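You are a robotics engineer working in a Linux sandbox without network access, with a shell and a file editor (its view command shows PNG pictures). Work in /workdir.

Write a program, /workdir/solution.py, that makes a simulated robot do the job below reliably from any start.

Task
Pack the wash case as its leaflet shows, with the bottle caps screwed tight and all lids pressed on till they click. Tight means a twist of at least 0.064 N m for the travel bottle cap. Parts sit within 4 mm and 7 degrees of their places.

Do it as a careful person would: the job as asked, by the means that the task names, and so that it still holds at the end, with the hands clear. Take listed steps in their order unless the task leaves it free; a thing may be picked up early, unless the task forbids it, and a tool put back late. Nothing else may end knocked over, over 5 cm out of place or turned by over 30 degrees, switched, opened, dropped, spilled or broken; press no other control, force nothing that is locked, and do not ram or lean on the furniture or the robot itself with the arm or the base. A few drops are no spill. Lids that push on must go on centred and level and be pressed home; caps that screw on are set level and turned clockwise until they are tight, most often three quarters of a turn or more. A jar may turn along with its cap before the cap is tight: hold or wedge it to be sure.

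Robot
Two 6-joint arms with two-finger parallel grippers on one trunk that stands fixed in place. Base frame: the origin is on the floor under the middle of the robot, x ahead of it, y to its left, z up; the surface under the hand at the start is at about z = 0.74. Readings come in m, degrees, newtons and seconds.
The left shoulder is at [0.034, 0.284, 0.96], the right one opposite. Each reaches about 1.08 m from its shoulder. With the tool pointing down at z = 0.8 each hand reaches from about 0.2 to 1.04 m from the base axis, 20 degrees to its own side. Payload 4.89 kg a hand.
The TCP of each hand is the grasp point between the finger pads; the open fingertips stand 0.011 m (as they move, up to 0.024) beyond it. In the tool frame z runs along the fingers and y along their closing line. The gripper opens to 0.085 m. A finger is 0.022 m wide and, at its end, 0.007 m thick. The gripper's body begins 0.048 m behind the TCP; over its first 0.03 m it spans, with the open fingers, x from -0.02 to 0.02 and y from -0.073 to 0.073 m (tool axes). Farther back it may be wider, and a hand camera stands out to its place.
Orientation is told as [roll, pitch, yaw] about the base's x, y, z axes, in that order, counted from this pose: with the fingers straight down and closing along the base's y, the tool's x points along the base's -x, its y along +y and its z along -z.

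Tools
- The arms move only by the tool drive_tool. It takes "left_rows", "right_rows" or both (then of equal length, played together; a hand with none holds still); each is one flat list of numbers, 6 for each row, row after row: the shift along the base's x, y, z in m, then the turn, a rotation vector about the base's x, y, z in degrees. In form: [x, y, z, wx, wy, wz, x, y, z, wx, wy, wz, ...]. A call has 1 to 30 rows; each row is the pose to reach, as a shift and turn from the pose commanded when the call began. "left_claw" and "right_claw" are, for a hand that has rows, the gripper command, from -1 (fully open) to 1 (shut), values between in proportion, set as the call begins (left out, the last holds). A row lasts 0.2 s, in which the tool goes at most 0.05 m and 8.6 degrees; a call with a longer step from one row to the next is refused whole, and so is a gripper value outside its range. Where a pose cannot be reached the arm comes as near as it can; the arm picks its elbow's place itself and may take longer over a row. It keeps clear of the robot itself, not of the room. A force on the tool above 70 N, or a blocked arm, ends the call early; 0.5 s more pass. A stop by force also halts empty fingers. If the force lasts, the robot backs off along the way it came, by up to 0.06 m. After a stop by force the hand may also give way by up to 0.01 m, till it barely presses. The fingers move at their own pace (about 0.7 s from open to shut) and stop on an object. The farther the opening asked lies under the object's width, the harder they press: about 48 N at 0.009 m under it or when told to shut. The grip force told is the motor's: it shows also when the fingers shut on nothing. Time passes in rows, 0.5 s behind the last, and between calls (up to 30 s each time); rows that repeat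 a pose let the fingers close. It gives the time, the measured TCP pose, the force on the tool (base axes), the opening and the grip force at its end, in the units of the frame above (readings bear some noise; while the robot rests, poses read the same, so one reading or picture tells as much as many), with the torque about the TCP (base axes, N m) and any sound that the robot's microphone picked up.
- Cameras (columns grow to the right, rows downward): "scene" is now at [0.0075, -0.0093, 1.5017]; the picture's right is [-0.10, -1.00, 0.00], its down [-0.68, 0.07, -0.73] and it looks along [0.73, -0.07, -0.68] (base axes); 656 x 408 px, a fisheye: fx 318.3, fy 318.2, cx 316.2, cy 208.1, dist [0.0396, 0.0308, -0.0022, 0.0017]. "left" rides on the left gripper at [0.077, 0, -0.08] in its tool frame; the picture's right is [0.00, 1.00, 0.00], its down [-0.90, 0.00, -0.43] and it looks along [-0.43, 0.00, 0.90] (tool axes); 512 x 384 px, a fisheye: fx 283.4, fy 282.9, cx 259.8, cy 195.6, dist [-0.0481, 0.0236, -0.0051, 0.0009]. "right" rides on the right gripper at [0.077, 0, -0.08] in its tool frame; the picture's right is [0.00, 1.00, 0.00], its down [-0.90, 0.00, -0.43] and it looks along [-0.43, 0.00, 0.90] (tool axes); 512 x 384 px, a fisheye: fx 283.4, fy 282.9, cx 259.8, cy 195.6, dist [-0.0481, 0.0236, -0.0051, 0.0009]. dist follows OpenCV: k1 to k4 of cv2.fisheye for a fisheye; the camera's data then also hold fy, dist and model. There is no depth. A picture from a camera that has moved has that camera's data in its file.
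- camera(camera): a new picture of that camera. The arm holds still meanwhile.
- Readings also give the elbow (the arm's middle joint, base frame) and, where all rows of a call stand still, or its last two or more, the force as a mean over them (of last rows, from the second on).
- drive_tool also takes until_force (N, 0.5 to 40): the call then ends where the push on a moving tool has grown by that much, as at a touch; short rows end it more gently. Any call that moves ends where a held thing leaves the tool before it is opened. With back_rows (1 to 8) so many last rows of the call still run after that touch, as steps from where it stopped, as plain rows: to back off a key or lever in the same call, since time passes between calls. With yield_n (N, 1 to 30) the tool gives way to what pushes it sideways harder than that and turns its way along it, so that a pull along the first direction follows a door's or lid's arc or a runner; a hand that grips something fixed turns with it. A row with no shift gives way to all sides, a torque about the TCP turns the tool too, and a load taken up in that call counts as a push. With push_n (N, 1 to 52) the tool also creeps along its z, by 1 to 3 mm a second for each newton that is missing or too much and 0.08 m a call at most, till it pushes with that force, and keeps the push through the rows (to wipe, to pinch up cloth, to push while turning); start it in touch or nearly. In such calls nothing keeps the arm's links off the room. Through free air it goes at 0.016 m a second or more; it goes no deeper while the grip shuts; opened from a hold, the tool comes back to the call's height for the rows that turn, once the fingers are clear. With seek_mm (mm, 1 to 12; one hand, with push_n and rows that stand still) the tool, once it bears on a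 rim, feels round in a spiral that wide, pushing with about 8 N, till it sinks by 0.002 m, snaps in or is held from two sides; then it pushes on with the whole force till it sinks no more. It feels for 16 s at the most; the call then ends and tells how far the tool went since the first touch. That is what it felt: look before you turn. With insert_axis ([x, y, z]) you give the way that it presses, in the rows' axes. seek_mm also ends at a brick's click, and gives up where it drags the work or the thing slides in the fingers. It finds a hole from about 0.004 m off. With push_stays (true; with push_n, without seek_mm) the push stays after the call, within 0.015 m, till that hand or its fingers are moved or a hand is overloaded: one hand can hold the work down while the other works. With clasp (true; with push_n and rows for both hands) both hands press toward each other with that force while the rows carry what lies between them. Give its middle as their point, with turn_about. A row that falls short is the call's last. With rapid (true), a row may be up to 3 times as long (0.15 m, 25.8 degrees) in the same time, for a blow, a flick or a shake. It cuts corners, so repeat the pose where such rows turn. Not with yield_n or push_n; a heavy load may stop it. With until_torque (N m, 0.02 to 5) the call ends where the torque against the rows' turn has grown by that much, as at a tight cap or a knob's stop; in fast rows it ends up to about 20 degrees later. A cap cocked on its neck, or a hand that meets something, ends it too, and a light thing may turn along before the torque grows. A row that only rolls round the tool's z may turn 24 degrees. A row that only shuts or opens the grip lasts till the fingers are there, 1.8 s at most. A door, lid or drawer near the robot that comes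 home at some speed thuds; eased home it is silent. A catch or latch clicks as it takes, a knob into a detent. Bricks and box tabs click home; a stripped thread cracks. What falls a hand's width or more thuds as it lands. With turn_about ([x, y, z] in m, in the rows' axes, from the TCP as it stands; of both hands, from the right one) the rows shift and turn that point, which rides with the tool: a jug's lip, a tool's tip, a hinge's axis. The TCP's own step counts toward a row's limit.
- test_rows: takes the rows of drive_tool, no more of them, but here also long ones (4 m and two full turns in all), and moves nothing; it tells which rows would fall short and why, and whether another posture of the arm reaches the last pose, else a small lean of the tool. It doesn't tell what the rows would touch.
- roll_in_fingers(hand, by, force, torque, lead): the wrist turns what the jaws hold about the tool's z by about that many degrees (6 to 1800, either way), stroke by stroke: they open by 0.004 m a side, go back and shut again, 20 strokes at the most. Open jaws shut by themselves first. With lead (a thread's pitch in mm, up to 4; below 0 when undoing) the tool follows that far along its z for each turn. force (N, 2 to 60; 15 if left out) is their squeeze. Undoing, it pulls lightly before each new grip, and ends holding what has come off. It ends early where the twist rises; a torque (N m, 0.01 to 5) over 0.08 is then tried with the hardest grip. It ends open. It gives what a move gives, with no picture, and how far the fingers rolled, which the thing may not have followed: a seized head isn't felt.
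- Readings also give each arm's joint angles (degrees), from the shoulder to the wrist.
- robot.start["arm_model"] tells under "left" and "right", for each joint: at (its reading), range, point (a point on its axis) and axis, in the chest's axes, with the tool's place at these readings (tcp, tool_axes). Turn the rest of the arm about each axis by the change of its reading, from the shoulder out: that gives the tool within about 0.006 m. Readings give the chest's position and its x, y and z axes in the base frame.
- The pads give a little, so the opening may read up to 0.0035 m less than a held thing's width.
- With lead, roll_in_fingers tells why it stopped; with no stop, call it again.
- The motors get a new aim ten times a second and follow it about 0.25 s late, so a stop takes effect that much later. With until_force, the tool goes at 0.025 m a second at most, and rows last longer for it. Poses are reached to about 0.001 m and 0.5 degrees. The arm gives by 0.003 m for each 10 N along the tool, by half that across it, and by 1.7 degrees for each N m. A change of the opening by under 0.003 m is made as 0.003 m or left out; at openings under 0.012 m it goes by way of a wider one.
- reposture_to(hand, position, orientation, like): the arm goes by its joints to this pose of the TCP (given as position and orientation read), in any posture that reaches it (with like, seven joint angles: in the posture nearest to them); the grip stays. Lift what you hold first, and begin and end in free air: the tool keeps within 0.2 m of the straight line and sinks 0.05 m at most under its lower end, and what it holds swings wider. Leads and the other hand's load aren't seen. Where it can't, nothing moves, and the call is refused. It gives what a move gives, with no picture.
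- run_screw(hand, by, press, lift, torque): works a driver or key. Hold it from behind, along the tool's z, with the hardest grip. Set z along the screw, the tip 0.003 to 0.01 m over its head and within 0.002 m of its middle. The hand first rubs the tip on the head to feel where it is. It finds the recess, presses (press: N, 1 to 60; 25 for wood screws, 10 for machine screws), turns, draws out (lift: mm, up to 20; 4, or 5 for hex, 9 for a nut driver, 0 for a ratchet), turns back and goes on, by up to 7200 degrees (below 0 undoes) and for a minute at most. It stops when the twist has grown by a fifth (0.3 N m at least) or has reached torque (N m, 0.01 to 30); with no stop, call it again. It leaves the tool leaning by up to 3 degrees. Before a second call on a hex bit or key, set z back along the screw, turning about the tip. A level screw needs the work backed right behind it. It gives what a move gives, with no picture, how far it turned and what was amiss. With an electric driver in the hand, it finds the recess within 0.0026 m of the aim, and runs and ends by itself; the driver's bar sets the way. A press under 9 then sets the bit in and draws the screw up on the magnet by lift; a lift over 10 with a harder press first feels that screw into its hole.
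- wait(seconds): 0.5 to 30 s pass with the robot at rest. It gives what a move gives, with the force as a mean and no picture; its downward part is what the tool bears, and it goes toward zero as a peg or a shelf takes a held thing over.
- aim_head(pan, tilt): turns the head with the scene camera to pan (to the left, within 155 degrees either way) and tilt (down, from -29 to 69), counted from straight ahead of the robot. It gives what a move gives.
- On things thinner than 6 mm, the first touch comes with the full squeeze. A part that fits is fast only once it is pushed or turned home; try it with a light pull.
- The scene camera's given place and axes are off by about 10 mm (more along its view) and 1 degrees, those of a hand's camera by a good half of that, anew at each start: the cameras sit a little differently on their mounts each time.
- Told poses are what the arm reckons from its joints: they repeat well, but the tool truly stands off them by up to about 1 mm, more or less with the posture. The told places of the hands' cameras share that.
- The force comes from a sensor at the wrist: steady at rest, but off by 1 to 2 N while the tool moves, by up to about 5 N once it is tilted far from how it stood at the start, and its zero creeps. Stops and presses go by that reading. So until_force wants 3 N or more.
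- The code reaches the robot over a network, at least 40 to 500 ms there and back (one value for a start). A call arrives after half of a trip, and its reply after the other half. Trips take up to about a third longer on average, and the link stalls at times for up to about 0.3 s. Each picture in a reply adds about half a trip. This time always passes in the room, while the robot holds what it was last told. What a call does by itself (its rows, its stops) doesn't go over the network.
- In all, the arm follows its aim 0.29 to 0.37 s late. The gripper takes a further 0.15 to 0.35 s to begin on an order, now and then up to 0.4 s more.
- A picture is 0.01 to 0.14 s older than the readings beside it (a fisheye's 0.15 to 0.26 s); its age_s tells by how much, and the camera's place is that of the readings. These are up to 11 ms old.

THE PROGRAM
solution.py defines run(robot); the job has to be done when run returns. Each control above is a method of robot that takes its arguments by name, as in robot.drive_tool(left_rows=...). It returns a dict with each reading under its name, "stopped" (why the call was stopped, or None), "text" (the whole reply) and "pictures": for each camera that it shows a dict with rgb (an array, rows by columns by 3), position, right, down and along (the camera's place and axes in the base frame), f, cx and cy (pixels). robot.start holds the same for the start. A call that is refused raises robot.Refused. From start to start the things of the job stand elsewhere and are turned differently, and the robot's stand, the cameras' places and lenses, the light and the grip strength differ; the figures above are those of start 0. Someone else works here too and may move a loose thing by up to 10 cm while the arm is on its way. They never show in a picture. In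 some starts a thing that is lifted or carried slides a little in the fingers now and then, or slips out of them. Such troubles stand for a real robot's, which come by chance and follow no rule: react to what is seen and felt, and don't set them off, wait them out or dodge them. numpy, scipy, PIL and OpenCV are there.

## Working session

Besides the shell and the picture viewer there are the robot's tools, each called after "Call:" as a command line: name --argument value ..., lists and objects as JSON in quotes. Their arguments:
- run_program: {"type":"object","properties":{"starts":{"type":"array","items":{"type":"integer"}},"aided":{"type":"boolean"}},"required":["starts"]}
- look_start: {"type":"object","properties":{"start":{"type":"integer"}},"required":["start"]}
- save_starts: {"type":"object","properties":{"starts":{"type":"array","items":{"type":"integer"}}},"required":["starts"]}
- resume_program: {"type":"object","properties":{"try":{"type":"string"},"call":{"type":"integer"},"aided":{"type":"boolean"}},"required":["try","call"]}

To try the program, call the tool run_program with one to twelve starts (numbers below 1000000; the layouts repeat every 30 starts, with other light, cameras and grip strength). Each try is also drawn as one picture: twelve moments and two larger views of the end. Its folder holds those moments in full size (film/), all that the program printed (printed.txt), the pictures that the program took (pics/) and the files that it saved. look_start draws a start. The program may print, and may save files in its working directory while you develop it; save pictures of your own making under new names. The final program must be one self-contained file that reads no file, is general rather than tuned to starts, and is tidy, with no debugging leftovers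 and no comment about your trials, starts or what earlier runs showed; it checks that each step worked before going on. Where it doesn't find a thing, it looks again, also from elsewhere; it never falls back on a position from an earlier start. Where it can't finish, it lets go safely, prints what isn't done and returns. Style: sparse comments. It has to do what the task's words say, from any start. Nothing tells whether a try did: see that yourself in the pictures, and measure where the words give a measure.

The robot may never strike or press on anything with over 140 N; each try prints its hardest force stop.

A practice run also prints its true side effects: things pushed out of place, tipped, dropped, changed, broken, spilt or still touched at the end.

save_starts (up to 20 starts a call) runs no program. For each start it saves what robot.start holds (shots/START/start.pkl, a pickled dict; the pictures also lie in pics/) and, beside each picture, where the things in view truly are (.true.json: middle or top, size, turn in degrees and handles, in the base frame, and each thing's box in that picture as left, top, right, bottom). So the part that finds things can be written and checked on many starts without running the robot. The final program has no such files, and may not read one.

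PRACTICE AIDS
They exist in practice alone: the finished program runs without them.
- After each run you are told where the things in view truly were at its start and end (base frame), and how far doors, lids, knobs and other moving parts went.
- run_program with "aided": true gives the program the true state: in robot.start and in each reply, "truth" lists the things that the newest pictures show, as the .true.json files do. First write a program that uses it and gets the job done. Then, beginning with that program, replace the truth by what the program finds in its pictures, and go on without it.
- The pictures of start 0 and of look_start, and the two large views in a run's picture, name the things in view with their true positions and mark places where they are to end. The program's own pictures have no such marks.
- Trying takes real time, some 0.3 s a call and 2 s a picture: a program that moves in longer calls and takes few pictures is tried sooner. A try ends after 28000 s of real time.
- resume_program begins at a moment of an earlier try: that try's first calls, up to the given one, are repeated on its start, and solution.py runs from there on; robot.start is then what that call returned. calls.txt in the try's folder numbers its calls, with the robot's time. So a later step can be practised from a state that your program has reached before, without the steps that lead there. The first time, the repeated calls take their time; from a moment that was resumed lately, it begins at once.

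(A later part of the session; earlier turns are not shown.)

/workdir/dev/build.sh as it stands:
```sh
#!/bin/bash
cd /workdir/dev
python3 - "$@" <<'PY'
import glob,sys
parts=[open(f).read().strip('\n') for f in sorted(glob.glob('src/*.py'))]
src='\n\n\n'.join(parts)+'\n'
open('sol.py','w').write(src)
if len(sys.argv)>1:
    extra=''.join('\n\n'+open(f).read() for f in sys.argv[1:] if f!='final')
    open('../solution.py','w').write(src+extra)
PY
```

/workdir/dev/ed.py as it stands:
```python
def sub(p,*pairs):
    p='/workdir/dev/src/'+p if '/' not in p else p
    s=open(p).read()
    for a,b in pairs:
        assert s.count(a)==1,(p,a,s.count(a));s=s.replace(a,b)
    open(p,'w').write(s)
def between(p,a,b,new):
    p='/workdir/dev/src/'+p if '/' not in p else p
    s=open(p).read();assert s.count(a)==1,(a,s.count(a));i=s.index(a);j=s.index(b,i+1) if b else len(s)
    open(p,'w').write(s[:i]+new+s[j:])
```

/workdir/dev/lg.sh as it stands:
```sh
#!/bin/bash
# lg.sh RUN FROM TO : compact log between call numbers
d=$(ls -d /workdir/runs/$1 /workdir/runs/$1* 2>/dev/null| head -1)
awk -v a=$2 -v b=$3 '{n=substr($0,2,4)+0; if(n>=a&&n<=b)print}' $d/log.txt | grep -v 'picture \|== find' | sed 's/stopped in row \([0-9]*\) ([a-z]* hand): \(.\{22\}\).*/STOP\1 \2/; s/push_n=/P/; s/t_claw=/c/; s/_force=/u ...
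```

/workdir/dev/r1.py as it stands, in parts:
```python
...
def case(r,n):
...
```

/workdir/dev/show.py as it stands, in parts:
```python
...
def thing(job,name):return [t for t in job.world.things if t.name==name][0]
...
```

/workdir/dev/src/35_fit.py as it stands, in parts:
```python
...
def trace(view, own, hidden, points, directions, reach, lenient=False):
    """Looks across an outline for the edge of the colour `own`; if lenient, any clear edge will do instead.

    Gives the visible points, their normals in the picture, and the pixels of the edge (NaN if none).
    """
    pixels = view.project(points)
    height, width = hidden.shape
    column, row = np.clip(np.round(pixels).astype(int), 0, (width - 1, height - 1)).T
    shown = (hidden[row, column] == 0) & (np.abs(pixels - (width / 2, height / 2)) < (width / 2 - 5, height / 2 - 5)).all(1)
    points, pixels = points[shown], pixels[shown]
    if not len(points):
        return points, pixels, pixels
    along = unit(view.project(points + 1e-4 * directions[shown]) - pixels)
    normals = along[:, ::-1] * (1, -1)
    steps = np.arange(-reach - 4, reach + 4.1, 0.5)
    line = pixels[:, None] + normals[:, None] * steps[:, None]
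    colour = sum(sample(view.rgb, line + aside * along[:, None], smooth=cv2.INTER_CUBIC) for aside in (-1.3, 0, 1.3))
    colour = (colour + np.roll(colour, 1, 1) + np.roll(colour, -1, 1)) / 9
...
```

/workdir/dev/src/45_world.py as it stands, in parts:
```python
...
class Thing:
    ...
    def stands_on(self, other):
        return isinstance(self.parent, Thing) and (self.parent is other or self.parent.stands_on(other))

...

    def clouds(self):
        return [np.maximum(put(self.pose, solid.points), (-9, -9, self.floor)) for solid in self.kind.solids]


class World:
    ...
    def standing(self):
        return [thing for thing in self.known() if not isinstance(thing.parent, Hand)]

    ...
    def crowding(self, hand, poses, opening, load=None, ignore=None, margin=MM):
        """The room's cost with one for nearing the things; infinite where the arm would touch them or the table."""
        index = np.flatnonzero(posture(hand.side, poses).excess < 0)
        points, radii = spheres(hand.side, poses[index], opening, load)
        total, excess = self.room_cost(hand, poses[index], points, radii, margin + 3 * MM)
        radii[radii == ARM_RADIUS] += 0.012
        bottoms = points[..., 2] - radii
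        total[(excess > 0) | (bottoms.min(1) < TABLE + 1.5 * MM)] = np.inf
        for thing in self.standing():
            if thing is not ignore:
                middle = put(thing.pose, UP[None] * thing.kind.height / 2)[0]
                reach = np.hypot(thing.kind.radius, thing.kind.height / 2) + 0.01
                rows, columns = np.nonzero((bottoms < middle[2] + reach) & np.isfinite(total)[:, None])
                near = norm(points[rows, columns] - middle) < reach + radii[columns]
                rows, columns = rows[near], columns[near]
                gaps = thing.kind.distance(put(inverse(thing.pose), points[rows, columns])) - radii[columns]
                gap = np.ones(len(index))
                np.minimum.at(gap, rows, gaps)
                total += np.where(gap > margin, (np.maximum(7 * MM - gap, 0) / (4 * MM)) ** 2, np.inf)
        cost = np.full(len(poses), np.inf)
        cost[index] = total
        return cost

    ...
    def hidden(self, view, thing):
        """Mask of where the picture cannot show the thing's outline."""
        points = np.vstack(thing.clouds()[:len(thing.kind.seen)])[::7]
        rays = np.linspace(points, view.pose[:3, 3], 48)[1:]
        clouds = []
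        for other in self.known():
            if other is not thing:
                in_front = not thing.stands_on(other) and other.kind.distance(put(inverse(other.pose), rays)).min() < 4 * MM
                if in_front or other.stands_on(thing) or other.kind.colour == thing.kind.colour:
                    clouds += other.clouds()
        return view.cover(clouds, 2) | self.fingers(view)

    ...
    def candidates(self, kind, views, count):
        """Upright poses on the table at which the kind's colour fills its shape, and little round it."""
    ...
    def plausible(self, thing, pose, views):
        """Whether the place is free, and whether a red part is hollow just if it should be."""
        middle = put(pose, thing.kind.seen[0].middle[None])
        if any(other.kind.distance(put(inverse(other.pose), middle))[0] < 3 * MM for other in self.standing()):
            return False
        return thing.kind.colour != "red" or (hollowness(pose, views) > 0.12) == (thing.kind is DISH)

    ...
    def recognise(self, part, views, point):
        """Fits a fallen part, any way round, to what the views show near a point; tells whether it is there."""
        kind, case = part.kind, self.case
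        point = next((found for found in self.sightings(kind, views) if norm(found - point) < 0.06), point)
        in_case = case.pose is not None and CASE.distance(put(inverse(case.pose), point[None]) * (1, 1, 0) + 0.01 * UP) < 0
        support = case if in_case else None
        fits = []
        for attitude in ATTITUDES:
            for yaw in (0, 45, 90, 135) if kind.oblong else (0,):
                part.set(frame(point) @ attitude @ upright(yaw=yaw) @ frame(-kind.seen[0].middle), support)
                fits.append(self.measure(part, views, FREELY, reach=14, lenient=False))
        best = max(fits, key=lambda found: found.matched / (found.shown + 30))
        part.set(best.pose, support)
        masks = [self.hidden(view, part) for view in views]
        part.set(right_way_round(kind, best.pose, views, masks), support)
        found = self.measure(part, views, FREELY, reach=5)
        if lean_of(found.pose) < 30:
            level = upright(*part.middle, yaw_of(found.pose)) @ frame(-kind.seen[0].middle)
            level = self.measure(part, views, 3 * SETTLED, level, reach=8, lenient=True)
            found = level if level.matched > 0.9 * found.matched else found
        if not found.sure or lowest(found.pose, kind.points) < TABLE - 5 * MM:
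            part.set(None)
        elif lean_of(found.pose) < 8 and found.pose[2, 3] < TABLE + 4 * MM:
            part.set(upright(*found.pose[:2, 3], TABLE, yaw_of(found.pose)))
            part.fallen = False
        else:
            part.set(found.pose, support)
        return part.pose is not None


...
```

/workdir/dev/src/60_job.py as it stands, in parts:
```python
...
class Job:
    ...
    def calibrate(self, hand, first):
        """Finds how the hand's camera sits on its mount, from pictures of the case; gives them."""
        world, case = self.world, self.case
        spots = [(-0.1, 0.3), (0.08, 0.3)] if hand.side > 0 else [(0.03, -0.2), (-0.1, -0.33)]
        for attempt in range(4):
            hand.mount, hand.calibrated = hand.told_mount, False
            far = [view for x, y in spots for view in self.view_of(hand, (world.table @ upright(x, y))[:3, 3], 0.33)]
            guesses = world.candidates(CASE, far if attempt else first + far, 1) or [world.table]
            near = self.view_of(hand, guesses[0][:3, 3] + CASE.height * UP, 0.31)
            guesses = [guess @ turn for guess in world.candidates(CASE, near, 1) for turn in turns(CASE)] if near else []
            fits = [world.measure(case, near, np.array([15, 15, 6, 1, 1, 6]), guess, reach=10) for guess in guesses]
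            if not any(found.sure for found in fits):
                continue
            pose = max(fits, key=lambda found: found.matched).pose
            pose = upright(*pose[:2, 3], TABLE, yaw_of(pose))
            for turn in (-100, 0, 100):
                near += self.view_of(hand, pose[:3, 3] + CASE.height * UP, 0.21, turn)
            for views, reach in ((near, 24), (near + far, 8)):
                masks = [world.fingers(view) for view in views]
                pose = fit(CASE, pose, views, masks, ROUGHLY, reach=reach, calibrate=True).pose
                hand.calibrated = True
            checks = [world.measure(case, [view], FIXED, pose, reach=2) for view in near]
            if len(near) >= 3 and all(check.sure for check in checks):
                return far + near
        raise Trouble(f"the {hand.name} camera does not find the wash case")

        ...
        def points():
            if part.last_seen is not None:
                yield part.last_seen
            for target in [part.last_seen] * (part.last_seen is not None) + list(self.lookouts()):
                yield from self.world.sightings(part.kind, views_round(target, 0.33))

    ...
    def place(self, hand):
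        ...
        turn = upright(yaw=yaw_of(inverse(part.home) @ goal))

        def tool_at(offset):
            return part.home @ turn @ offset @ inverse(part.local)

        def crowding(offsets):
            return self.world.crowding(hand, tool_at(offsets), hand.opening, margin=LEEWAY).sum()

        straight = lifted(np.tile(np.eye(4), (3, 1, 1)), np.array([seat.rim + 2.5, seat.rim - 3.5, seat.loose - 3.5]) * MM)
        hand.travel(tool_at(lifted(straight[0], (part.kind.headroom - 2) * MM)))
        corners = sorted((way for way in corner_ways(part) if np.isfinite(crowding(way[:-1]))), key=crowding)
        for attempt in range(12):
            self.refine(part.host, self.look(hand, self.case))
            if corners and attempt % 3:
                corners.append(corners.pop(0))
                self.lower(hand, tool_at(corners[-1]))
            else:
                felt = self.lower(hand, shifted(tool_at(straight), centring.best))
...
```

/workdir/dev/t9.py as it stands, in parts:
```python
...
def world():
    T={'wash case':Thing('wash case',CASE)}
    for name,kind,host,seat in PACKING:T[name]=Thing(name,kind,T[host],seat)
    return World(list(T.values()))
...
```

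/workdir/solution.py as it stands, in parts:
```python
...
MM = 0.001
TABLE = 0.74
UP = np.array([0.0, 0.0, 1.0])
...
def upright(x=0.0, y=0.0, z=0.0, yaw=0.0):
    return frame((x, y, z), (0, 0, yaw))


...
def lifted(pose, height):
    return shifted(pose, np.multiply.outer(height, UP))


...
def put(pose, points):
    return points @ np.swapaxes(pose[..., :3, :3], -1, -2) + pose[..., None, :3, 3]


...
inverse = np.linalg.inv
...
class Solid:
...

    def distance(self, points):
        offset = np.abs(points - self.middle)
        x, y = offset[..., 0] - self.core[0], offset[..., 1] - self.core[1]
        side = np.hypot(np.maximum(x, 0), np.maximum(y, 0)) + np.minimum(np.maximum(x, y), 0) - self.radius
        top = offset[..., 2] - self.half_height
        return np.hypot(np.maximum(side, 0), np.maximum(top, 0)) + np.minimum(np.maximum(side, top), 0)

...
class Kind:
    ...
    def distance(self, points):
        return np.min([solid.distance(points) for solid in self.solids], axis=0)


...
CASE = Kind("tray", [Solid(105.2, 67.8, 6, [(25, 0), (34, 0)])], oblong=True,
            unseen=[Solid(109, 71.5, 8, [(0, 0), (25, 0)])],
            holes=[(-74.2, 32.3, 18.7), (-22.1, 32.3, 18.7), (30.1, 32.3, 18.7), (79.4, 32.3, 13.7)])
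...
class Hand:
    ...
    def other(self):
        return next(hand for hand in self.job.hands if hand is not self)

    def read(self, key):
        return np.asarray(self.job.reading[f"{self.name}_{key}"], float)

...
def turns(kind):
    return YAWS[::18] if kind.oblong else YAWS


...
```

```bash
cd /workdir/dev; python3 - <<'E'
from ed import *
sub('35_fit.py',
("""    shown = (hidden[row, column] == 0) & (np.abs(pixels - (width / 2, height / 2)) < (width / 2 - 5, height / 2 - 5)).all(1)
""","""    half = np.array([width, height]) / 2
    shown = (hidden[row, column] == 0) & (np.abs(pixels - half) < half - 5).all(1)
"""))
sub('45_world.py',
("""                in_front = not thing.stands_on(other) and other.kind.distance(put(inverse(other.pose), rays)).min() < 4 * MM
""","""                in_front = not thing.stands_on(other) and other.distance(rays).min() < 4 * MM
"""),
("""        in_case = case.pose is not None and CASE.distance(put(inverse(case.pose), point[None]) * (1, 1, 0) + 0.01 * UP) < 0
""","""        in_case = case.pose is not None and case.distance(np.array([[*point[:2], TABLE + 0.01]]))[0] < 0
"""),
("""        if any(other.kind.distance(put(inverse(other.pose), middle))[0] < 3 * MM for other in self.standing()):
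""","""        if any(other.distance(middle)[0] < 3 * MM for other in self.standing()):
"""),
("""                gaps = thing.kind.distance(put(inverse(thing.pose), points[rows, columns])) - radii[columns]
""","""                gaps = thing.distance(points[rows, columns]) - radii[columns]
"""),
("""    def clouds(self):
""","""    def distance(self, points):
        return self.kind.distance(put(inverse(self.pose), points))

    def clouds(self):
"""))
sub('60_job.py',
("""            guesses = [guess @ turn for guess in world.candidates(CASE, near, 1) for turn in turns(CASE)] if near else []
""","""            guesses = [guess @ turn for guess in near and world.candidates(CASE, near, 1) for turn in turns(CASE)]
"""),
("""        straight = lifted(np.tile(np.eye(4), (3, 1, 1)), np.array([seat.rim + 2.5, seat.rim - 3.5, seat.loose - 3.5]) * MM)
""","""        straight = np.array([upright(z=height * MM) for height in (seat.rim + 2.5, seat.rim - 3.5, seat.loose - 3.5)])
"""))
E
./build.sh final; awk 'length>120' ../solution.py; python3 -c "import ast;ast.parse(open('/workdir/solution.py').read())"; wc ../solution.py; echo '{}' > cfg.json
./lg.sh 037_start17 600 720 | head -150
```

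```text
 1894 11065 92838 ../solution.py
600 r n30 d[186.68 273.58 64.63] w[0. 0. -0.] -> p [863.7 79.3 835.2] o [0. -12.1 25.3] F [-0.2 0.6 0.4] T [-0.1, 0.0, -0.02] g61.9/17 
601 r n11 d[52.76 -102.98 -6.9] w[0.04 0.15 -25.97] -> p [917.1 -24.1 828.9] o [0. -12.1 -0.8] F [-0.5 0.4 0.2] T [-0.08, -0.06, -0.03] g61.9/18 
602 fit wash case give6 46/49=0.85 move [0.35 0.44 0.] [0. 0. -0.15]
602 errs wash case:[0.18 0.52 -0. 0.34] soap:[1.18 0.22 0.21 0.25]
602 fit soap dish give0.7 1/3=0.12 move [0. 0.1 0.] [0. 0. 0.01]
603 r n1 d[0.46 0.43 0.] w[0.03 0.09 -0.1] -> p [917.1 -24. 828.9] o [0. -12.1 -0.8] F [-0.2 0.7 0.2] T [-0.1, -0.03, -0.04] g61.9/18 
604 r n4 d[0.12 0.15 -9.35] w[0.03 0.09 0.] uf6 -> p [917.7 -23.9 819.8] o [0. -12.1 -0.8] F [0. 0.7 0.3] T [-0.12, 0.01, -0.03] g61.9/18 
605 r n2 d[-0.06 0.12 -1.53] w[0.03 0.09 0.] -> p [917.8 -24. 818.1] o [-0.1 -11.6 -0.8] F [-0.4 0.7 0.2] T [-0.12, -0.03, -0.04] g61.9/17 
606 r n7 d[-0.09 0.15 -5.97] w[0.06 -0.06 0.01] -> p [917.9 -23.2 812.7] o [-0.1 -11.6 -0.8] F [-0.3 0.8 0.4] T [-0.13, -0.02, -0.02] g61.9/17 
607 r n9 d[0. 0. -10.5] w[-0. 0. 0.] uf5 -> p [917.5 -23.2 805.2] o [0.1 -11.7 -0.8] F [0. 0.5 1.8] T [-0.08, 0.02, -0.02] g61.9/17 STOP9 the force on the tool 
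607 LOWER soap straight felt [0.1 0.1 0.2] height -0.0
608 r n5 d[0. 0. 0.] w[0. 0. 0.] c-0.565 -> p [917.5 -23.2 805.3] o [0.1 -11.7 -0.8] F [0. 0.3 1.] T [-0.05, 0.02, -0.02] g66.3/0 
609 r n7 d[0. 0. 82.15] w[0. 0. 0.] -> p [917.6 -23.2 887.4] o [0.1 -11.7 -0.8] F [-0.1 0.4 0.6] T [-0.06, -0.01, -0.04] g66.3/0 
610 fit wash case give6 90/94=0.91 move [-0.42 -0.37 0.] [0. 0. 0.09]
610 errs wash case:[-0.24 0.15 -0. 0.43]
610 fit soap give0.7 67/67=0.93 move [-0.08 1.11 0.] [0. 0. 0.53]
610 ######## pack soap dish lid cpu 85
611 r n26 d[-0.49 -14.68 0.38] w[-39.43 5.16 161.87] c-1 -> p [917.8 -38. 887.7] o [-0.2 15.7 165.5] F [0. 0.4 0.9] T [-0.07, 0.01, -0.03] g85.1/0 
612 r n5 d[20.01 14.19 -5.87] w[-0.29 -2.27 13.86] c-1 -> p [937.1 -24.4 881.3] o [-0.1 18. 179.5] F [0.1 0.5 0.3] T [-0.08, 0.02, -0.03] g85.1/0 
613 fit wash case give6 95/98=0.92 move [-0.81 -0.4 0.] [0. 0. 0.41]
613 errs wash case:[-1.05 -0.25 -0. 0.84] shower gel bottle:[-2.46 -1.24 0.5] shampoo bottle's cap:[-3.27 -51.88 0.25] shower gel bottle's cap:[-2.46 -1.24 0.25]
613 fit soap dish give0.7 54/63=0.79 move [0.5 -0.21 0.] [0. 0. -0.25]
613 == pick soap dish lid right Hold(width=80, tips=10, yaw=90, aside=19, cost=0.6) lean 18 rest 0 cost 2.2
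614 r n23 d[-150.37 -306.59 0.18] w[-0. 0.03 -163.82] c-1 -> p [786.8 -330.4 881.8] o [-0.1 17.8 15.4] F [-1.1 -0.2 0.3] T [0.04, -0.16, 0.0] g85.1/0 
615 r n7 d[-20.65 -42.1 -0.] w[0. -0. -32.01] c-1 -> p [766.5 -372.3 881.7] o [0. 17.9 -16.3] F [-0.7 0. 0.6] T [0.01, -0.11, -0.01] g85.1/0 
616 errs wash case:[-1.05 -0.25 -0. 0.84] shower gel bottle:[-2.46 -1.24 0.5] shower gel bottle's cap:[-2.46 -1.24 0.25]
617 r n1 d[0.22 0.73 0.] w[0.01 0.03 -0.32] -> p [766.4 -371.9 881.7] o [0. 17.9 -16.8] F [-0.7 0.3 0.5] T [-0.02, -0.1, 0.0] g85.1/0 
618 r n21 d[0. 0.04 -94.31] w[0.01 0.03 0.03] uf7 -> p [766.6 -371.7 787.1] o [0. 17.9 -16.8] F [-0.4 -0.1 0.7] T [0.01, -0.1, 0.0] g85.1/0 
619 errs wash case:[-1.05 -0.25 -0. 0.84] shower gel bottle:[-2.46 -1.24 0.5] shampoo bottle's cap:[-3.27 -51.88 0.25] shower gel bottle's cap:[-2.46 -1.24 0.25]
620 r n1 d[0.37 -0. 0.] w[0.01 0.03 0.14] -> p [766.7 -371.8 787.2] o [0. 17.9 -16.8] F [-0.3 -0.2 0.6] T [0.02, -0.07, -0.01] g85.1/0 
621 r n7 d[0.04 0.01 -21.55] w[0.01 0.03 0.06] uf7 -> p [767. -372. 765.8] o [0. 17.9 -16.8] F [-1. -0.3 0.4] T [0.04, -0.15, -0.01] g85.1/0 
622 errs wash case:[-1.05 -0.25 -0. 0.84] shower gel bottle:[-2.46 -1.24 0.5] shampoo bottle's cap:[-3.27 -51.88 0.25] shower gel bottle's cap:[-2.46 -1.24 0.25] soap dish lid:[2.37 -1.75 -0.2 0.4]
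623 r n5 d[0. 0. 0.] w[0. 0. 0.] c-0.694 -> p [767.1 -372. 766.] o [0. 17.9 -16.8] F [-1. -0.3 1.1] T [0.02, -0.16, -0.02] g80.0/28 
624 == place right
625 r n30 d[185.41 207.09 75.54] w[0.07 -0.04 156.97] -> p [951.9 -164.3 840.8] o [0.1 18.1 140.3] F [0. 0. -0.2] T [-0.03, -0.03, -0.02] g80.0/29 
626 r n12 d[-15.71 140.35 -1.57] w[0. 0.01 38.99] -> p [937.1 -24.2 839.8] o [0. 18.1 179.4] F [0.3 0.9 0.6] T [-0.14, 0.06, -0.06] g80.0/28 
627 SLID? [15.75 -0. 9.99] [-0. -7.5 -0.]
627 fit wash case give6 37/68=0.51 move [0.91 0.22 0.] [0. 0. -0.51]
627 errs wash case:[-1.05 -0.25 -0. 0.84] shower gel bottle:[-2.46 -1.24 0.5] shower gel bottle's cap:[-2.46 -1.24 0.25] soap dish lid:[17.34 0.1 -3.15 0.6]
628 r n1 d[-22.22 0.21 0.] w[-0.09 -7.44 -0.03] -> p [915. -24.7 839.6] o [0.2 25.5 179.4] F [0.7 0.6 0.7] T [-0.1, 0.12, -0.05] g80.0/28 
629 r n7 d[-0.14 0.18 -20.27] w[0.05 0.03 -0.] uf6 -> p [914.5 -23.7 819.9] o [0.2 25.4 179.5] F [0.4 0.8 0.7] T [-0.13, 0.07, -0.06] g80.0/28 
630 r n2 d[0.01 -0.12 -1.64] w[0.05 -0. -0.03] -> p [914.7 -24. 819.6] o [-0.2 25.5 179.3] F [1. 0.3 4.1] T [-0.22, 0.07, -0.04] g80.0/28 
631 r n9 d[-0.18 -0.12 -7.67] w[-0.18 0.1 -0.08] -> p [915. -24.1 819.1] o [-0.1 26.1 179.3] F [1.8 0.9 13.8] T [-0.13, -0.09, -0.05] g80.0/28 
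631 LOWER soap dish lid straight felt [0.8 0.6 9.7] height 9.7
632 r n5 d[0. 0. 16.] w[-0. -0. 0.] -> p [914.2 -24.5 826.3] o [-0.1 25.2 179.3] F [0.9 0.9 0.3] T [-0.15, 0.13, -0.08] g80.0/28 
633 SLID? [8.68 0. 6.12] [0. 4.05 0.]
633 fit wash case give6 36/72=0.47 move [0.43 0.25 0.] [0. 0. -0.56]
633 errs wash case:[-1.05 -0.25 -0. 0.84] shower gel bottle:[-2.46 -1.24 0.5] shower gel bottle's cap:[-2.46 -1.24 0.25] soap dish lid:[26.59 -0.31 -3.22 0.54]
634 r n1 d[-13.11 5. 3.75] w[-3.31 -0.75 -0.15] -> p [901.8 -19.7 829.7] o [3.8 26. -179.3] F [1.1 0.7 0.3] T [-0.15, 0.02, -0.06] g80.0/29 
635 r n3 d[-0.21 0.06 -4.39] w[0.06 0.02 0.04] uf6 -> p [900.8 -18.6 825.8] o [3.8 26. -179.3] F [1.4 0.8 0.9] T [-0.15, 0.05, -0.03] g80.0/28 
636 r n2 d[0.09 -0.27 -1.57] w[0.06 0.02 0.04] -> p [901.1 -19.4 823.8] o [3.8 26. -179.3] F [0.9 0.8 0.7] T [-0.14, 0.08, -0.05] g80.0/28 
637 r n7 d[-0. -0.03 -4.92] w[0.06 0.02 0.04] -> p [901.5 -19.3 820.9] o [3.6 26.1 -179.4] F [0.7 0.7 4.1] T [-0.05, 0.05, -0.05] g80.0/28 
638 r n7 d[3.77 -3.83 0.] w[0. 0. 0.] -> p [904.9 -22.5 820.6] o [3.3 26.3 -179.4] F [-0.4 1.7 4.7] T [0.02, 0.04, -0.03] g80.0/28 
639 r n7 d[2.8 -1.99 -4.39] w[3.27 4.6 -0.] -> p [908.3 -24.6 820.2] o [0. 22. 179.4] F [0.5 1.2 8.6] T [-0.05, -0.02, -0.07] g80.0/29 
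639 LOWER soap dish lid corner felt [-0.4 0.4 7.9] height 8.2
640 r n5 d[0. 0. 16.] w[-0. -0. -0.] -> p [907.8 -25.6 830.3] o [0.2 21.5 179.5] F [0.6 0.4 0.2] T [-0.08, 0.09, -0.04] g80.0/29 
641 fit wash case give6 43/67=0.60 move [-7.94 2.27 0.] [0. 0. 1.68]
641 errs wash case:[0.01 0.02 -0. -0.48] soap:[1.63 4.44 -0. -1.29] soap dish lid:[26.78 -0.48 -5.04 0.62]
642 r n1 d[-5.38 -0.18 1.39] w[3.26 4.69 1.64] -> p [902. -25.5 832.5] o [-3.7 16.6 179.7] F [1.2 0.9 1.1] T [-0.1, 0.06, -0.02] g80.0/28 
643 r n3 d[0.1 -0.03 -4.67] w[-0.1 -0.02 0.03] uf6 -> p [902.2 -25.4 827.3] o [-3.6 16.5 179.7] F [1.1 0.6 1.1] T [-0.14, 0.05, -0.01] g80.0/28 
644 r n2 d[0.04 -0.06 -1.46] w[-0.07 -0.05 0.04] -> p [902.3 -25.3 826.2] o [-3.1 16.7 179.9] F [0.9 0.3 1.4] T [-0.08, 0.07, 0.01] g80.0/28 
645 r n7 d[0.01 -0.09 -5.08] w[0.07 0. 0.02] -> p [902.4 -25.5 822.6] o [-3. 16.9 180.] F [2.5 1.2 4.] T [-0.21, 0.03, 0.01] g80.0/28 
646 r n7 d[-3.88 3.72 0.] w[0. 0. 0.] -> p [898.7 -22.3 822.5] o [-3.3 17. 180.] F [2.5 -0.7 4.9] T [-0.15, 0.08, 0.04] g80.0/28 
647 r n8 d[-2.93 1.96 -6.28] w[-3.14 -4.69 0.] -> p [896.4 -19.5 820.2] o [-0.1 21.8 -178.8] F [1.3 0. 10.7] T [-0.22, -0.04, -0.03] g80.0/28 
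647 LOWER soap dish lid corner felt [0.4 -0.3 9.3] height 8.1
648 r n5 d[0. 0. 16.] w[-0. -0. 0.] -> p [895.2 -19.7 830.5] o [-0.1 21.3 -178.8] F [0.1 0.9 0.1] T [-0.14, 0.01, -0.06] g80.0/28 
649 SLID? [-22.63 -0. -14.77] [-0. -9.9 -0.]
649 fit wash case give6 58/82=0.67 move [-5.39 1.68 -0.] [0. 0. 1.25]
649 errs wash case:[-0.38 -0.3 -0. -0.23] shampoo bottle:[-2.8 -0.53 0.5] conditioner bottle:[2.25 0.29 -1.5] shampoo bottle's cap:[-2.8 -0.53 0.25] conditioner bottle's cap:[5.25 0.29 -0.75] soap:[2.
649 fit soap dish give0.7 15/27=0.47 move [-0.04 0.19 0.] [0. 0. 0.44]
650 r n2 d[17.04 1.83 0.] w[0.26 -9.91 1.17] -> p [912.3 -18. 830.3] o [-0.2 31.3 -177.9] F [0.5 1.3 0.9] T [-0.21, 0.12, -0.11] g80.0/29 
651 r n5 d[0.05 -0. -11.78] w[-0.05 0.01 0.01] uf6 -> p [912.5 -18. 822.5] o [0. 31.2 -177.8] F [1.4 1.4 2.1] T [-0.19, 0.2, -0.1] g80.0/28 STOP5 the force on the tool 
651 LOWER soap dish lid straight felt [0. 0. 0.] height 13.8
651 == set_down right 
652 r n30 d[-202.68 -37.08 -40.75] w[-0.01 -0.01 -95.81] -> p [709.2 -54.7 781.4] o [-0.2 31.1 86.3] F [-1.3 -0.4 -0.3] T [0.03, -0.18, 0.04] g80.0/28 
653 r n22 d[61.24 -288.41 -0.01] w[-0. 0.05 -168.55] -> p [771.4 -343.8 782.] o [0.2 31.2 -81.9] F [0.4 0.3 1.4] T [-0.14, 0.05, 0.06] g80.0/28 
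654 r n4 d[6.44 -14.18 -0.] w[0. 0. -8.05] -> p [777.2 -357.5 781.8] o [0. 31.2 -90.1] F [0.3 0.8 1.4] T [-0.21, 0.06, 0.04] g80.0/28 
655 errs wash case:[-0.38 -0.3 -0. -0.23] shampoo bottle:[-2.8 -0.53 0.5] shampoo bottle's cap:[-2.8 -0.53 0.25] soap:[2. 2.78 -0. -1.04] soap dish lid:[-0.12 1.92 0.87 0.1]
656 r n13 d[0.09 -0.05 -18.02] w[0.01 -0. -0.03] uf5 -> p [777.5 -357.6 777.6] o [0. 31.1 -90.1] F [-0.1 0.7 2.6] T [-0.2, 0.06, 0.05] g80.0/28 STOP6 the force on the tool 
657 r n5 d[0. 0. 0.] w[0. 0. 0.] c-1 -> p [777.5 -357.6 777.6] o [0. 31.1 -90.2] F [0.3 0.3 1.4] T [-0.14, 0.06, 0.05] g85.1/0 
658 r n8 d[0. 0. 105.51] w[0. 0. 0.] -> p [777.1 -357.3 883.] o [0. 31.1 -90.2] F [0.6 0.7 1.2] T [-0.17, 0.1, 0.06] g85.1/0 
658 PRINT the soap dish lid does not go in; trying again
659 r n15 d[-11.64 23.08 1.38] w[-57.55 -9.67 17.65] -> p [765.5 -334.6 884.7] o [0. -26.7 -71.1] F [-0.2 -0.4 0.3] T [0.06, -0.04, -0.01] g85.1/0 
661 r n15 d[-23.14 -35.3 -0.07] w[-0.05 -0.08 75.09] -> p [743.3 -370.2 884.6] o [-0.1 -26.9 4.3] F [0.4 0.8 0.9] T [-0.12, 0.11, -0.06] g85.1/0 
663 r n9 d[64.06 4.86 1.16] w[-1.96 26.9 -0.02] -> p [806.9 -365.1 885.7] o [0.1 0. 4.3] F [-0.8 0. 0.5] T [-0.01, -0.11, -0.01] g85.1/0 
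665 r n18 d[-36.18 -36.29 -1.21] w[19.27 -21.66 73.49] -> p [771.3 -401.3 884.6] o [0. -27.1 79.1] F [0.5 0.1 1.3] T [-0.1, 0.1, 0.05] g85.1/0 
666 fit soap dish lid give2 0/18=0.00 move [0. 0. 0.] [0. 0. 0.]
666 RECOGNISE soap dish lid True [0.78 -0.37 0.75] views 4 lean 0 err [0.21 -0.73 -0.2 -0.35] parent False truth [0.777, -0.372, 0.751] 0
666 errs wash case:[-0.38 -0.3 -0. -0.23] shampoo bottle:[-2.8 -0.53 0.5] shampoo bottle's cap:[-2.8 -0.53 0.25] soap:[2. 2.78 -0. -1.04]
667 r n22 d[149.65 383.79 -3.44] w[-10.59 12.27 -76.28] c-1 -> p [920.1 -17.5 880.6] o [0.3 -12. 2.3] F [-0.4 0. 0.8] T [-0.02, -0.04, -0.01] g85.1/0 
668 fit wash case give6 57/61=0.86 move [0.18 0.1 0.] [0. 0. 0.22]
668 errs wash case:[-0.2 -0.21 -0. -0.02] soap:[1.96 2.99 -0. -0.83]
668 fit soap dish give0.7 30/50=0.55 move [-0.99 0.2 0.] [0. 0. 0.19]
668 == pick soap dish lid right Hold(width=80, tips=10, yaw=90, aside=-19, cost=0.6) lean 12 rest 0 cost 1.3
669 r n22 d[-143.2 -373.52 0.14] w[-0.07 0.07 -92.8] c-1 -> p [776.9 -391.2 881.2] o [0.1 -11.9 -90.2] F [-0.7 -0.4 0.] T [0.05, -0.1, 0.0] g85.1/0 
670 errs wash case:[-0.2 -0.21 -0. -0.02] shampoo bottle's cap:[0.66 -51.55 0.25] soap:[0.97 3.18 -0. -0.64]
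671 r n1 d[-0.15 -1.11 0.] w[-0.03 0.03 0.38] -> p [777.2 -392. 881.1] o [0.1 -11.9 -90.2] F [-0.2 -0.4 0.] T [0.06, -0.04, -0.01] g85.1/0 
672 r n21 d[-0.08 -0.06 -94.44] w[-0.03 0.03 0.07] uf7 -> p [777.4 -392.4 787.] o [0.1 -11.9 -90.2] F [-0.2 -0.5 0.5] T [0.08, -0.04, 0.0] g85.1/0 
673 errs wash case:[-0.2 -0.21 -0. -0.02] shampoo bottle's cap:[0.66 -51.55 0.25] soap:[0.97 3.18 -0. -0.64]
674 r n1 d[0.15 0.25 0.] w[-0.03 0.03 -1.77] -> p [777.2 -392.3 786.6] o [-0.4 -12. -91.6] F [-0.7 -0.4 0.6] T [0.07, -0.12, 0.0] g85.1/0 
675 r n7 d[0.01 0.08 -21.71] w[-0. -0.12 -0.03] uf7 -> p [777.3 -392.1 764.8] o [0.1 -11.9 -91.7] F [-0.3 -0.5 0.5] T [0.07, -0.06, 0.0] g85.1/0 
676 fit soap dish lid give6 38/77=0.46 move [-0.06 0.28 0.] [0. 0. -0.63]
676 errs wash case:[-0.2 -0.21 -0. -0.02] shampoo bottle's cap:[0.66 -51.55 0.25] soap:[0.97 3.18 -0. -0.64]
677 r n5 d[0. 0. 0.] w[0. 0. 0.] c-0.694 -> p [777.4 -392.1 765.2] o [0.1 -11.9 -91.7] F [-0.4 -0.6 0.6] T [0.09, -0.07, 0.0] g80.4/28 
678 fit soap dish lid give1.0 41/74=0.52 move [0.13 0.2 0.] [0. 0. -0.23]
678 == place right
679 r n30 d[150.6 344.58 75.56] w[0.11 0. 93.61] -> p [927.3 -46.9 840.5] o [0. -11.9 1.8] F [0. -0.1 0.1] T [0.0, -0.02, -0.01] g80.0/28 
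680 r n5 d[-8.1 30.43 -0.] w[0. 0. 1.3] -> p [919.4 -16.9 840.7] o [0.1 -11.9 3.1] F [0.2 0.7 0.4] T [-0.11, 0.03, -0.03] g80.0/28 
681 SLID? [-1.27 -0. 0.73] [-0. -3.6 -0.01]
681 fit wash case give6 20/26=0.65 move [0.93 0.01 0.] [0. 0. 0.31]
681 errs wash case:[-0.2 -0.21 -0. -0.02] soap:[0.97 3.18 -0. -0.64] soap dish lid:[0.76 0.22 1.3 -1.21]
681 fit soap dish give0.7 4/12=0.24 move [0.17 -0.72 0.] [0. 0. 0.21]
682 r n1 d[0.11 -0.04 0.] w[-0. 0. 0.01] -> p [919.4 -17. 840.7] o [0.1 -11.9 3.1] F [0.2 0.4 0.4] T [-0.08, 0.04, -0.02] g80.0/28 
683 r n8 d[0.11 -0.01 -26.4] w[0. -0. 0.01] uf6 -> p [919.5 -16.9 814.1] o [0.1 -11.9 3.1] F [-0.2 0.2 0.6] T [-0.05, -0.02, -0.01] g80.0/28 
684 r n2 d[0.08 -0.04 -1.47] w[-0. 0. 0.01] -> p [919.7 -16.9 813.1] o [0.1 -11.9 3.1] F [0.1 0.1 0.6] T [-0.03, 0.03, -0.01] g80.0/28 
685 r n8 d[0.02 -0.04 -6.12] w[0. -0. 0.01] -> p [919.5 -17. 811.] o [-0.4 -11.7 3.3] F [1.4 0.7 7.9] T [-0.37, 0.29, 0.02] g80.0/28 
685 LOWER soap dish lid straight felt [1.3 0.6 7.3] height 6.9
686 r n5 d[0. 0. 16.] w[-0. 0. -0.] -> p [919.7 -16.9 822.5] o [0.1 -11.9 3.1] F [-0.1 0.4 -0.1] T [-0.07, -0.03, -0.03] g80.0/28 
687 SLID? [-0.93 0. -0.33] [-0. -2.4 -0.]
687 fit wash case give6 14/16=0.67 move [0.34 -0.12 0.] [0. 0. 0.07]
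687 errs wash case:[-0.2 -0.21 -0. -0.02] soap:[0.97 3.18 -0. -0.64] soap dish lid:[0.06 0.22 0.1 -1.21]
687 fit soap dish give0.7 2/6=0.18 move [0.06 0.11 0.] [0. 0. -0.08]
688 r n1 d[-4.95 3.81 1.94] w[-3. -4.78 0.01] -> p [915.2 -13.9 824.1] o [-3.5 -16.4 3.9] F [-0.1 0.1 0.5] T [-0.04, -0.01, -0.03] g80.0/27 
689 r n3 d[-0.12 0.22 -4.36] w[0.06 -0.02 0.04] uf6 -> p [914.7 -12.6 820.1] o [-3.5 -16.3 3.9] F [0. 0.4 0.5] T [-0.06, 0.01, -0.02] g80.0/27 
690 r n2 d[0.03 -0.17 -1.51] w[0.06 -0.05 0.04] -> p [915. -13.9 818.2] o [-3.5 -16.3 3.9] F [-0.1 0.7 0.7] T [-0.11, 0.01, -0.03] g80.0/28 
691 r n7 d[-0.06 0.22 -4.89] w[0.06 -0.05 0.04] -> p [914.6 -12.9 815.1] o [-3.1 -16.5 4.3] F [0.4 1.3 3.3] T [-0.17, 0.18, -0.06] g80.0/27 
692 r n7 d[3.98 -3.61 0.] w[0. 0. 0.] -> p [917.4 -16.2 814.8] o [-3.1 -16.4 4.2] F [-0.8 1.5 3.7] T [-0.13, 0.17, -0.1] g80.0/28 
693 r n8 d[2.35 -1.47 -6.88] w[3. 4.78 -0.] -> p [920.5 -18.2 811.] o [0. -11.9 3.4] F [0.6 0.3 8.6] T [-0.26, 0.21, 0.01] g80.0/28 
693 LOWER soap dish lid corner felt [0.7 -0.4 7.9] height 6.8
694 r n5 d[0. 0. 16.] w[-0. 0. 0.] -> p [920.9 -18.4 822.6] o [0.4 -12.2 3.2] F [0.2 0.1 0.2] T [-0.03, 0.02, -0.02] g80.0/28 
695 SLID? [-0.73 0. -0.36] [-0. -0.6 -0.]
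695 fit wash case give6 13/21=0.50 move [2.36 -2.97 0.] [0. 0. -0.43]
695 errs wash case:[-2.2 2.79 -0. -0.02] shampoo bottle:[-3.34 2.45 0.5] shower gel bottle:[-3.31 1.06 0.5] conditioner bottle:[-1.68 2.26 0.5] shampoo bottle's cap:[-1.34 -49.55 0.25] shower gel bott
695 fit soap dish give0.7 0/7=0.00 move [0.04 0.16 0.] [0. 0. -0.03]
696 r n1 d[-6.27 5.12 1.91] w[-3.09 -4.69 -0.04] -> p [914.9 -13.4 825.] o [-3. -16.6 4.] F [0.2 0.7 0.3] T [-0.13, 0.02, -0.05] g80.0/27 
697 r n3 d[-0.03 0.07 -4.63] w[-0.09 0.03 -0.03] uf6 -> p [914.8 -13.1 820.2] o [-3.5 -16.6 4.2] F [-0.3 0.6 0.2] T [-0.1, -0.05, -0.03] g80.0/28 
698 r n2 d[-0. -0.02 -1.54] w[0.06 0.04 -0.05] -> p [914.7 -13.3 819.] o [-3.4 -16.5 4.2] F [0.7 0. 2.3] T [-0.13, 0.13, 0.0] g80.0/28 
699 r n7 d[0.03 0.04 -5.13] w[0.03 0.01 -0.06] -> p [915.2 -13.2 813.2] o [-3.1 -16.5 4.1] F [0. 0.4 0.8] T [-0.07, 0.02, -0.03] g80.0/27 
700 r n7 d[3.98 -3.61 0.] w[0. 0. 0.] -> p [918.6 -16.3 813.2] o [-3.1 -16.5 4.1] F [-0.2 0.6 0.5] T [-0.11, -0.02, -0.04] g80.0/28 
701 r n8 d[2.35 -1.47 -6.88] w[3. 4.78 -0.] -> p [921. -17.8 810.7] o [0. -11.7 3.3] F [0. 0.8 7.2] T [-0.17, 0.18, -0.02] g80.0/27 
701 LOWER soap dish lid corner felt [-0.7 0.8 4.9] height 6.6
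702 r n5 d[0. 0. 16.] w[-0. 0. 0.] -> p [921.1 -17.9 822.1] o [0.1 -11.8 3.2] F [-0.3 0.4 0.2] T [-0.08, -0.05, -0.04] g80.0/28 
703 SLID? [-0.73 0. -0.36] [-0. -0.6 -0.]
703 fit wash case give6 14/21=0.54 move [2.34 -2.66 0.] [0. 0. -0.42]
703 errs wash case:[-2.2 2.79 -0. -0.02] shampoo bottle:[-3.34 2.45 0.5] shower gel bottle:[-3.31 1.06 0.5] conditioner bottle:[-1.68 2.26 0.5] shampoo bottle's cap:[-1.34 -49.55 0.25] shower gel bott
703 fit soap dish give0.7 1/8=0.08 move [-0.16 -0.25 0.] [0. 0. -0.01]
704 r n1 d[-1.61 0.37 0.] w[0. -0.03 -0.02] -> p [919.9 -17.1 822.5] o [0.1 -11.9 3.2] F [0.2 0.7 0.3] T [-0.13, 0.03, -0.04] g80.0/28 
705 r n4 d[-0.12 -0.2 -8.31] w[0. -0. -0.02] uf6 -> p [919.1 -17.5 814.6] o [0.1 -11.8 3.2] F [0.1 0.7 0.4] T [-0.12, 0.02, -0.03] g80.0/27 
706 r n2 d[0.12 -0.08 -1.62] w[0. -0.03 -0.02] -> p [919. -17.6 812.6] o [0.1 -11.8 3.2] F [-0.1 0.5 0.8] T [-0.09, 0.01, -0.02] g80.0/28 
707 r n7 d[0.15 -0.05 -5.97] w[0. -0.03 -0.02] -> p [919.8 -18.3 810.7] o [0. -11.8 3.3] F [0.1 0.9 7.3] T [-0.17, 0.17, -0.03] g80.0/27 
```

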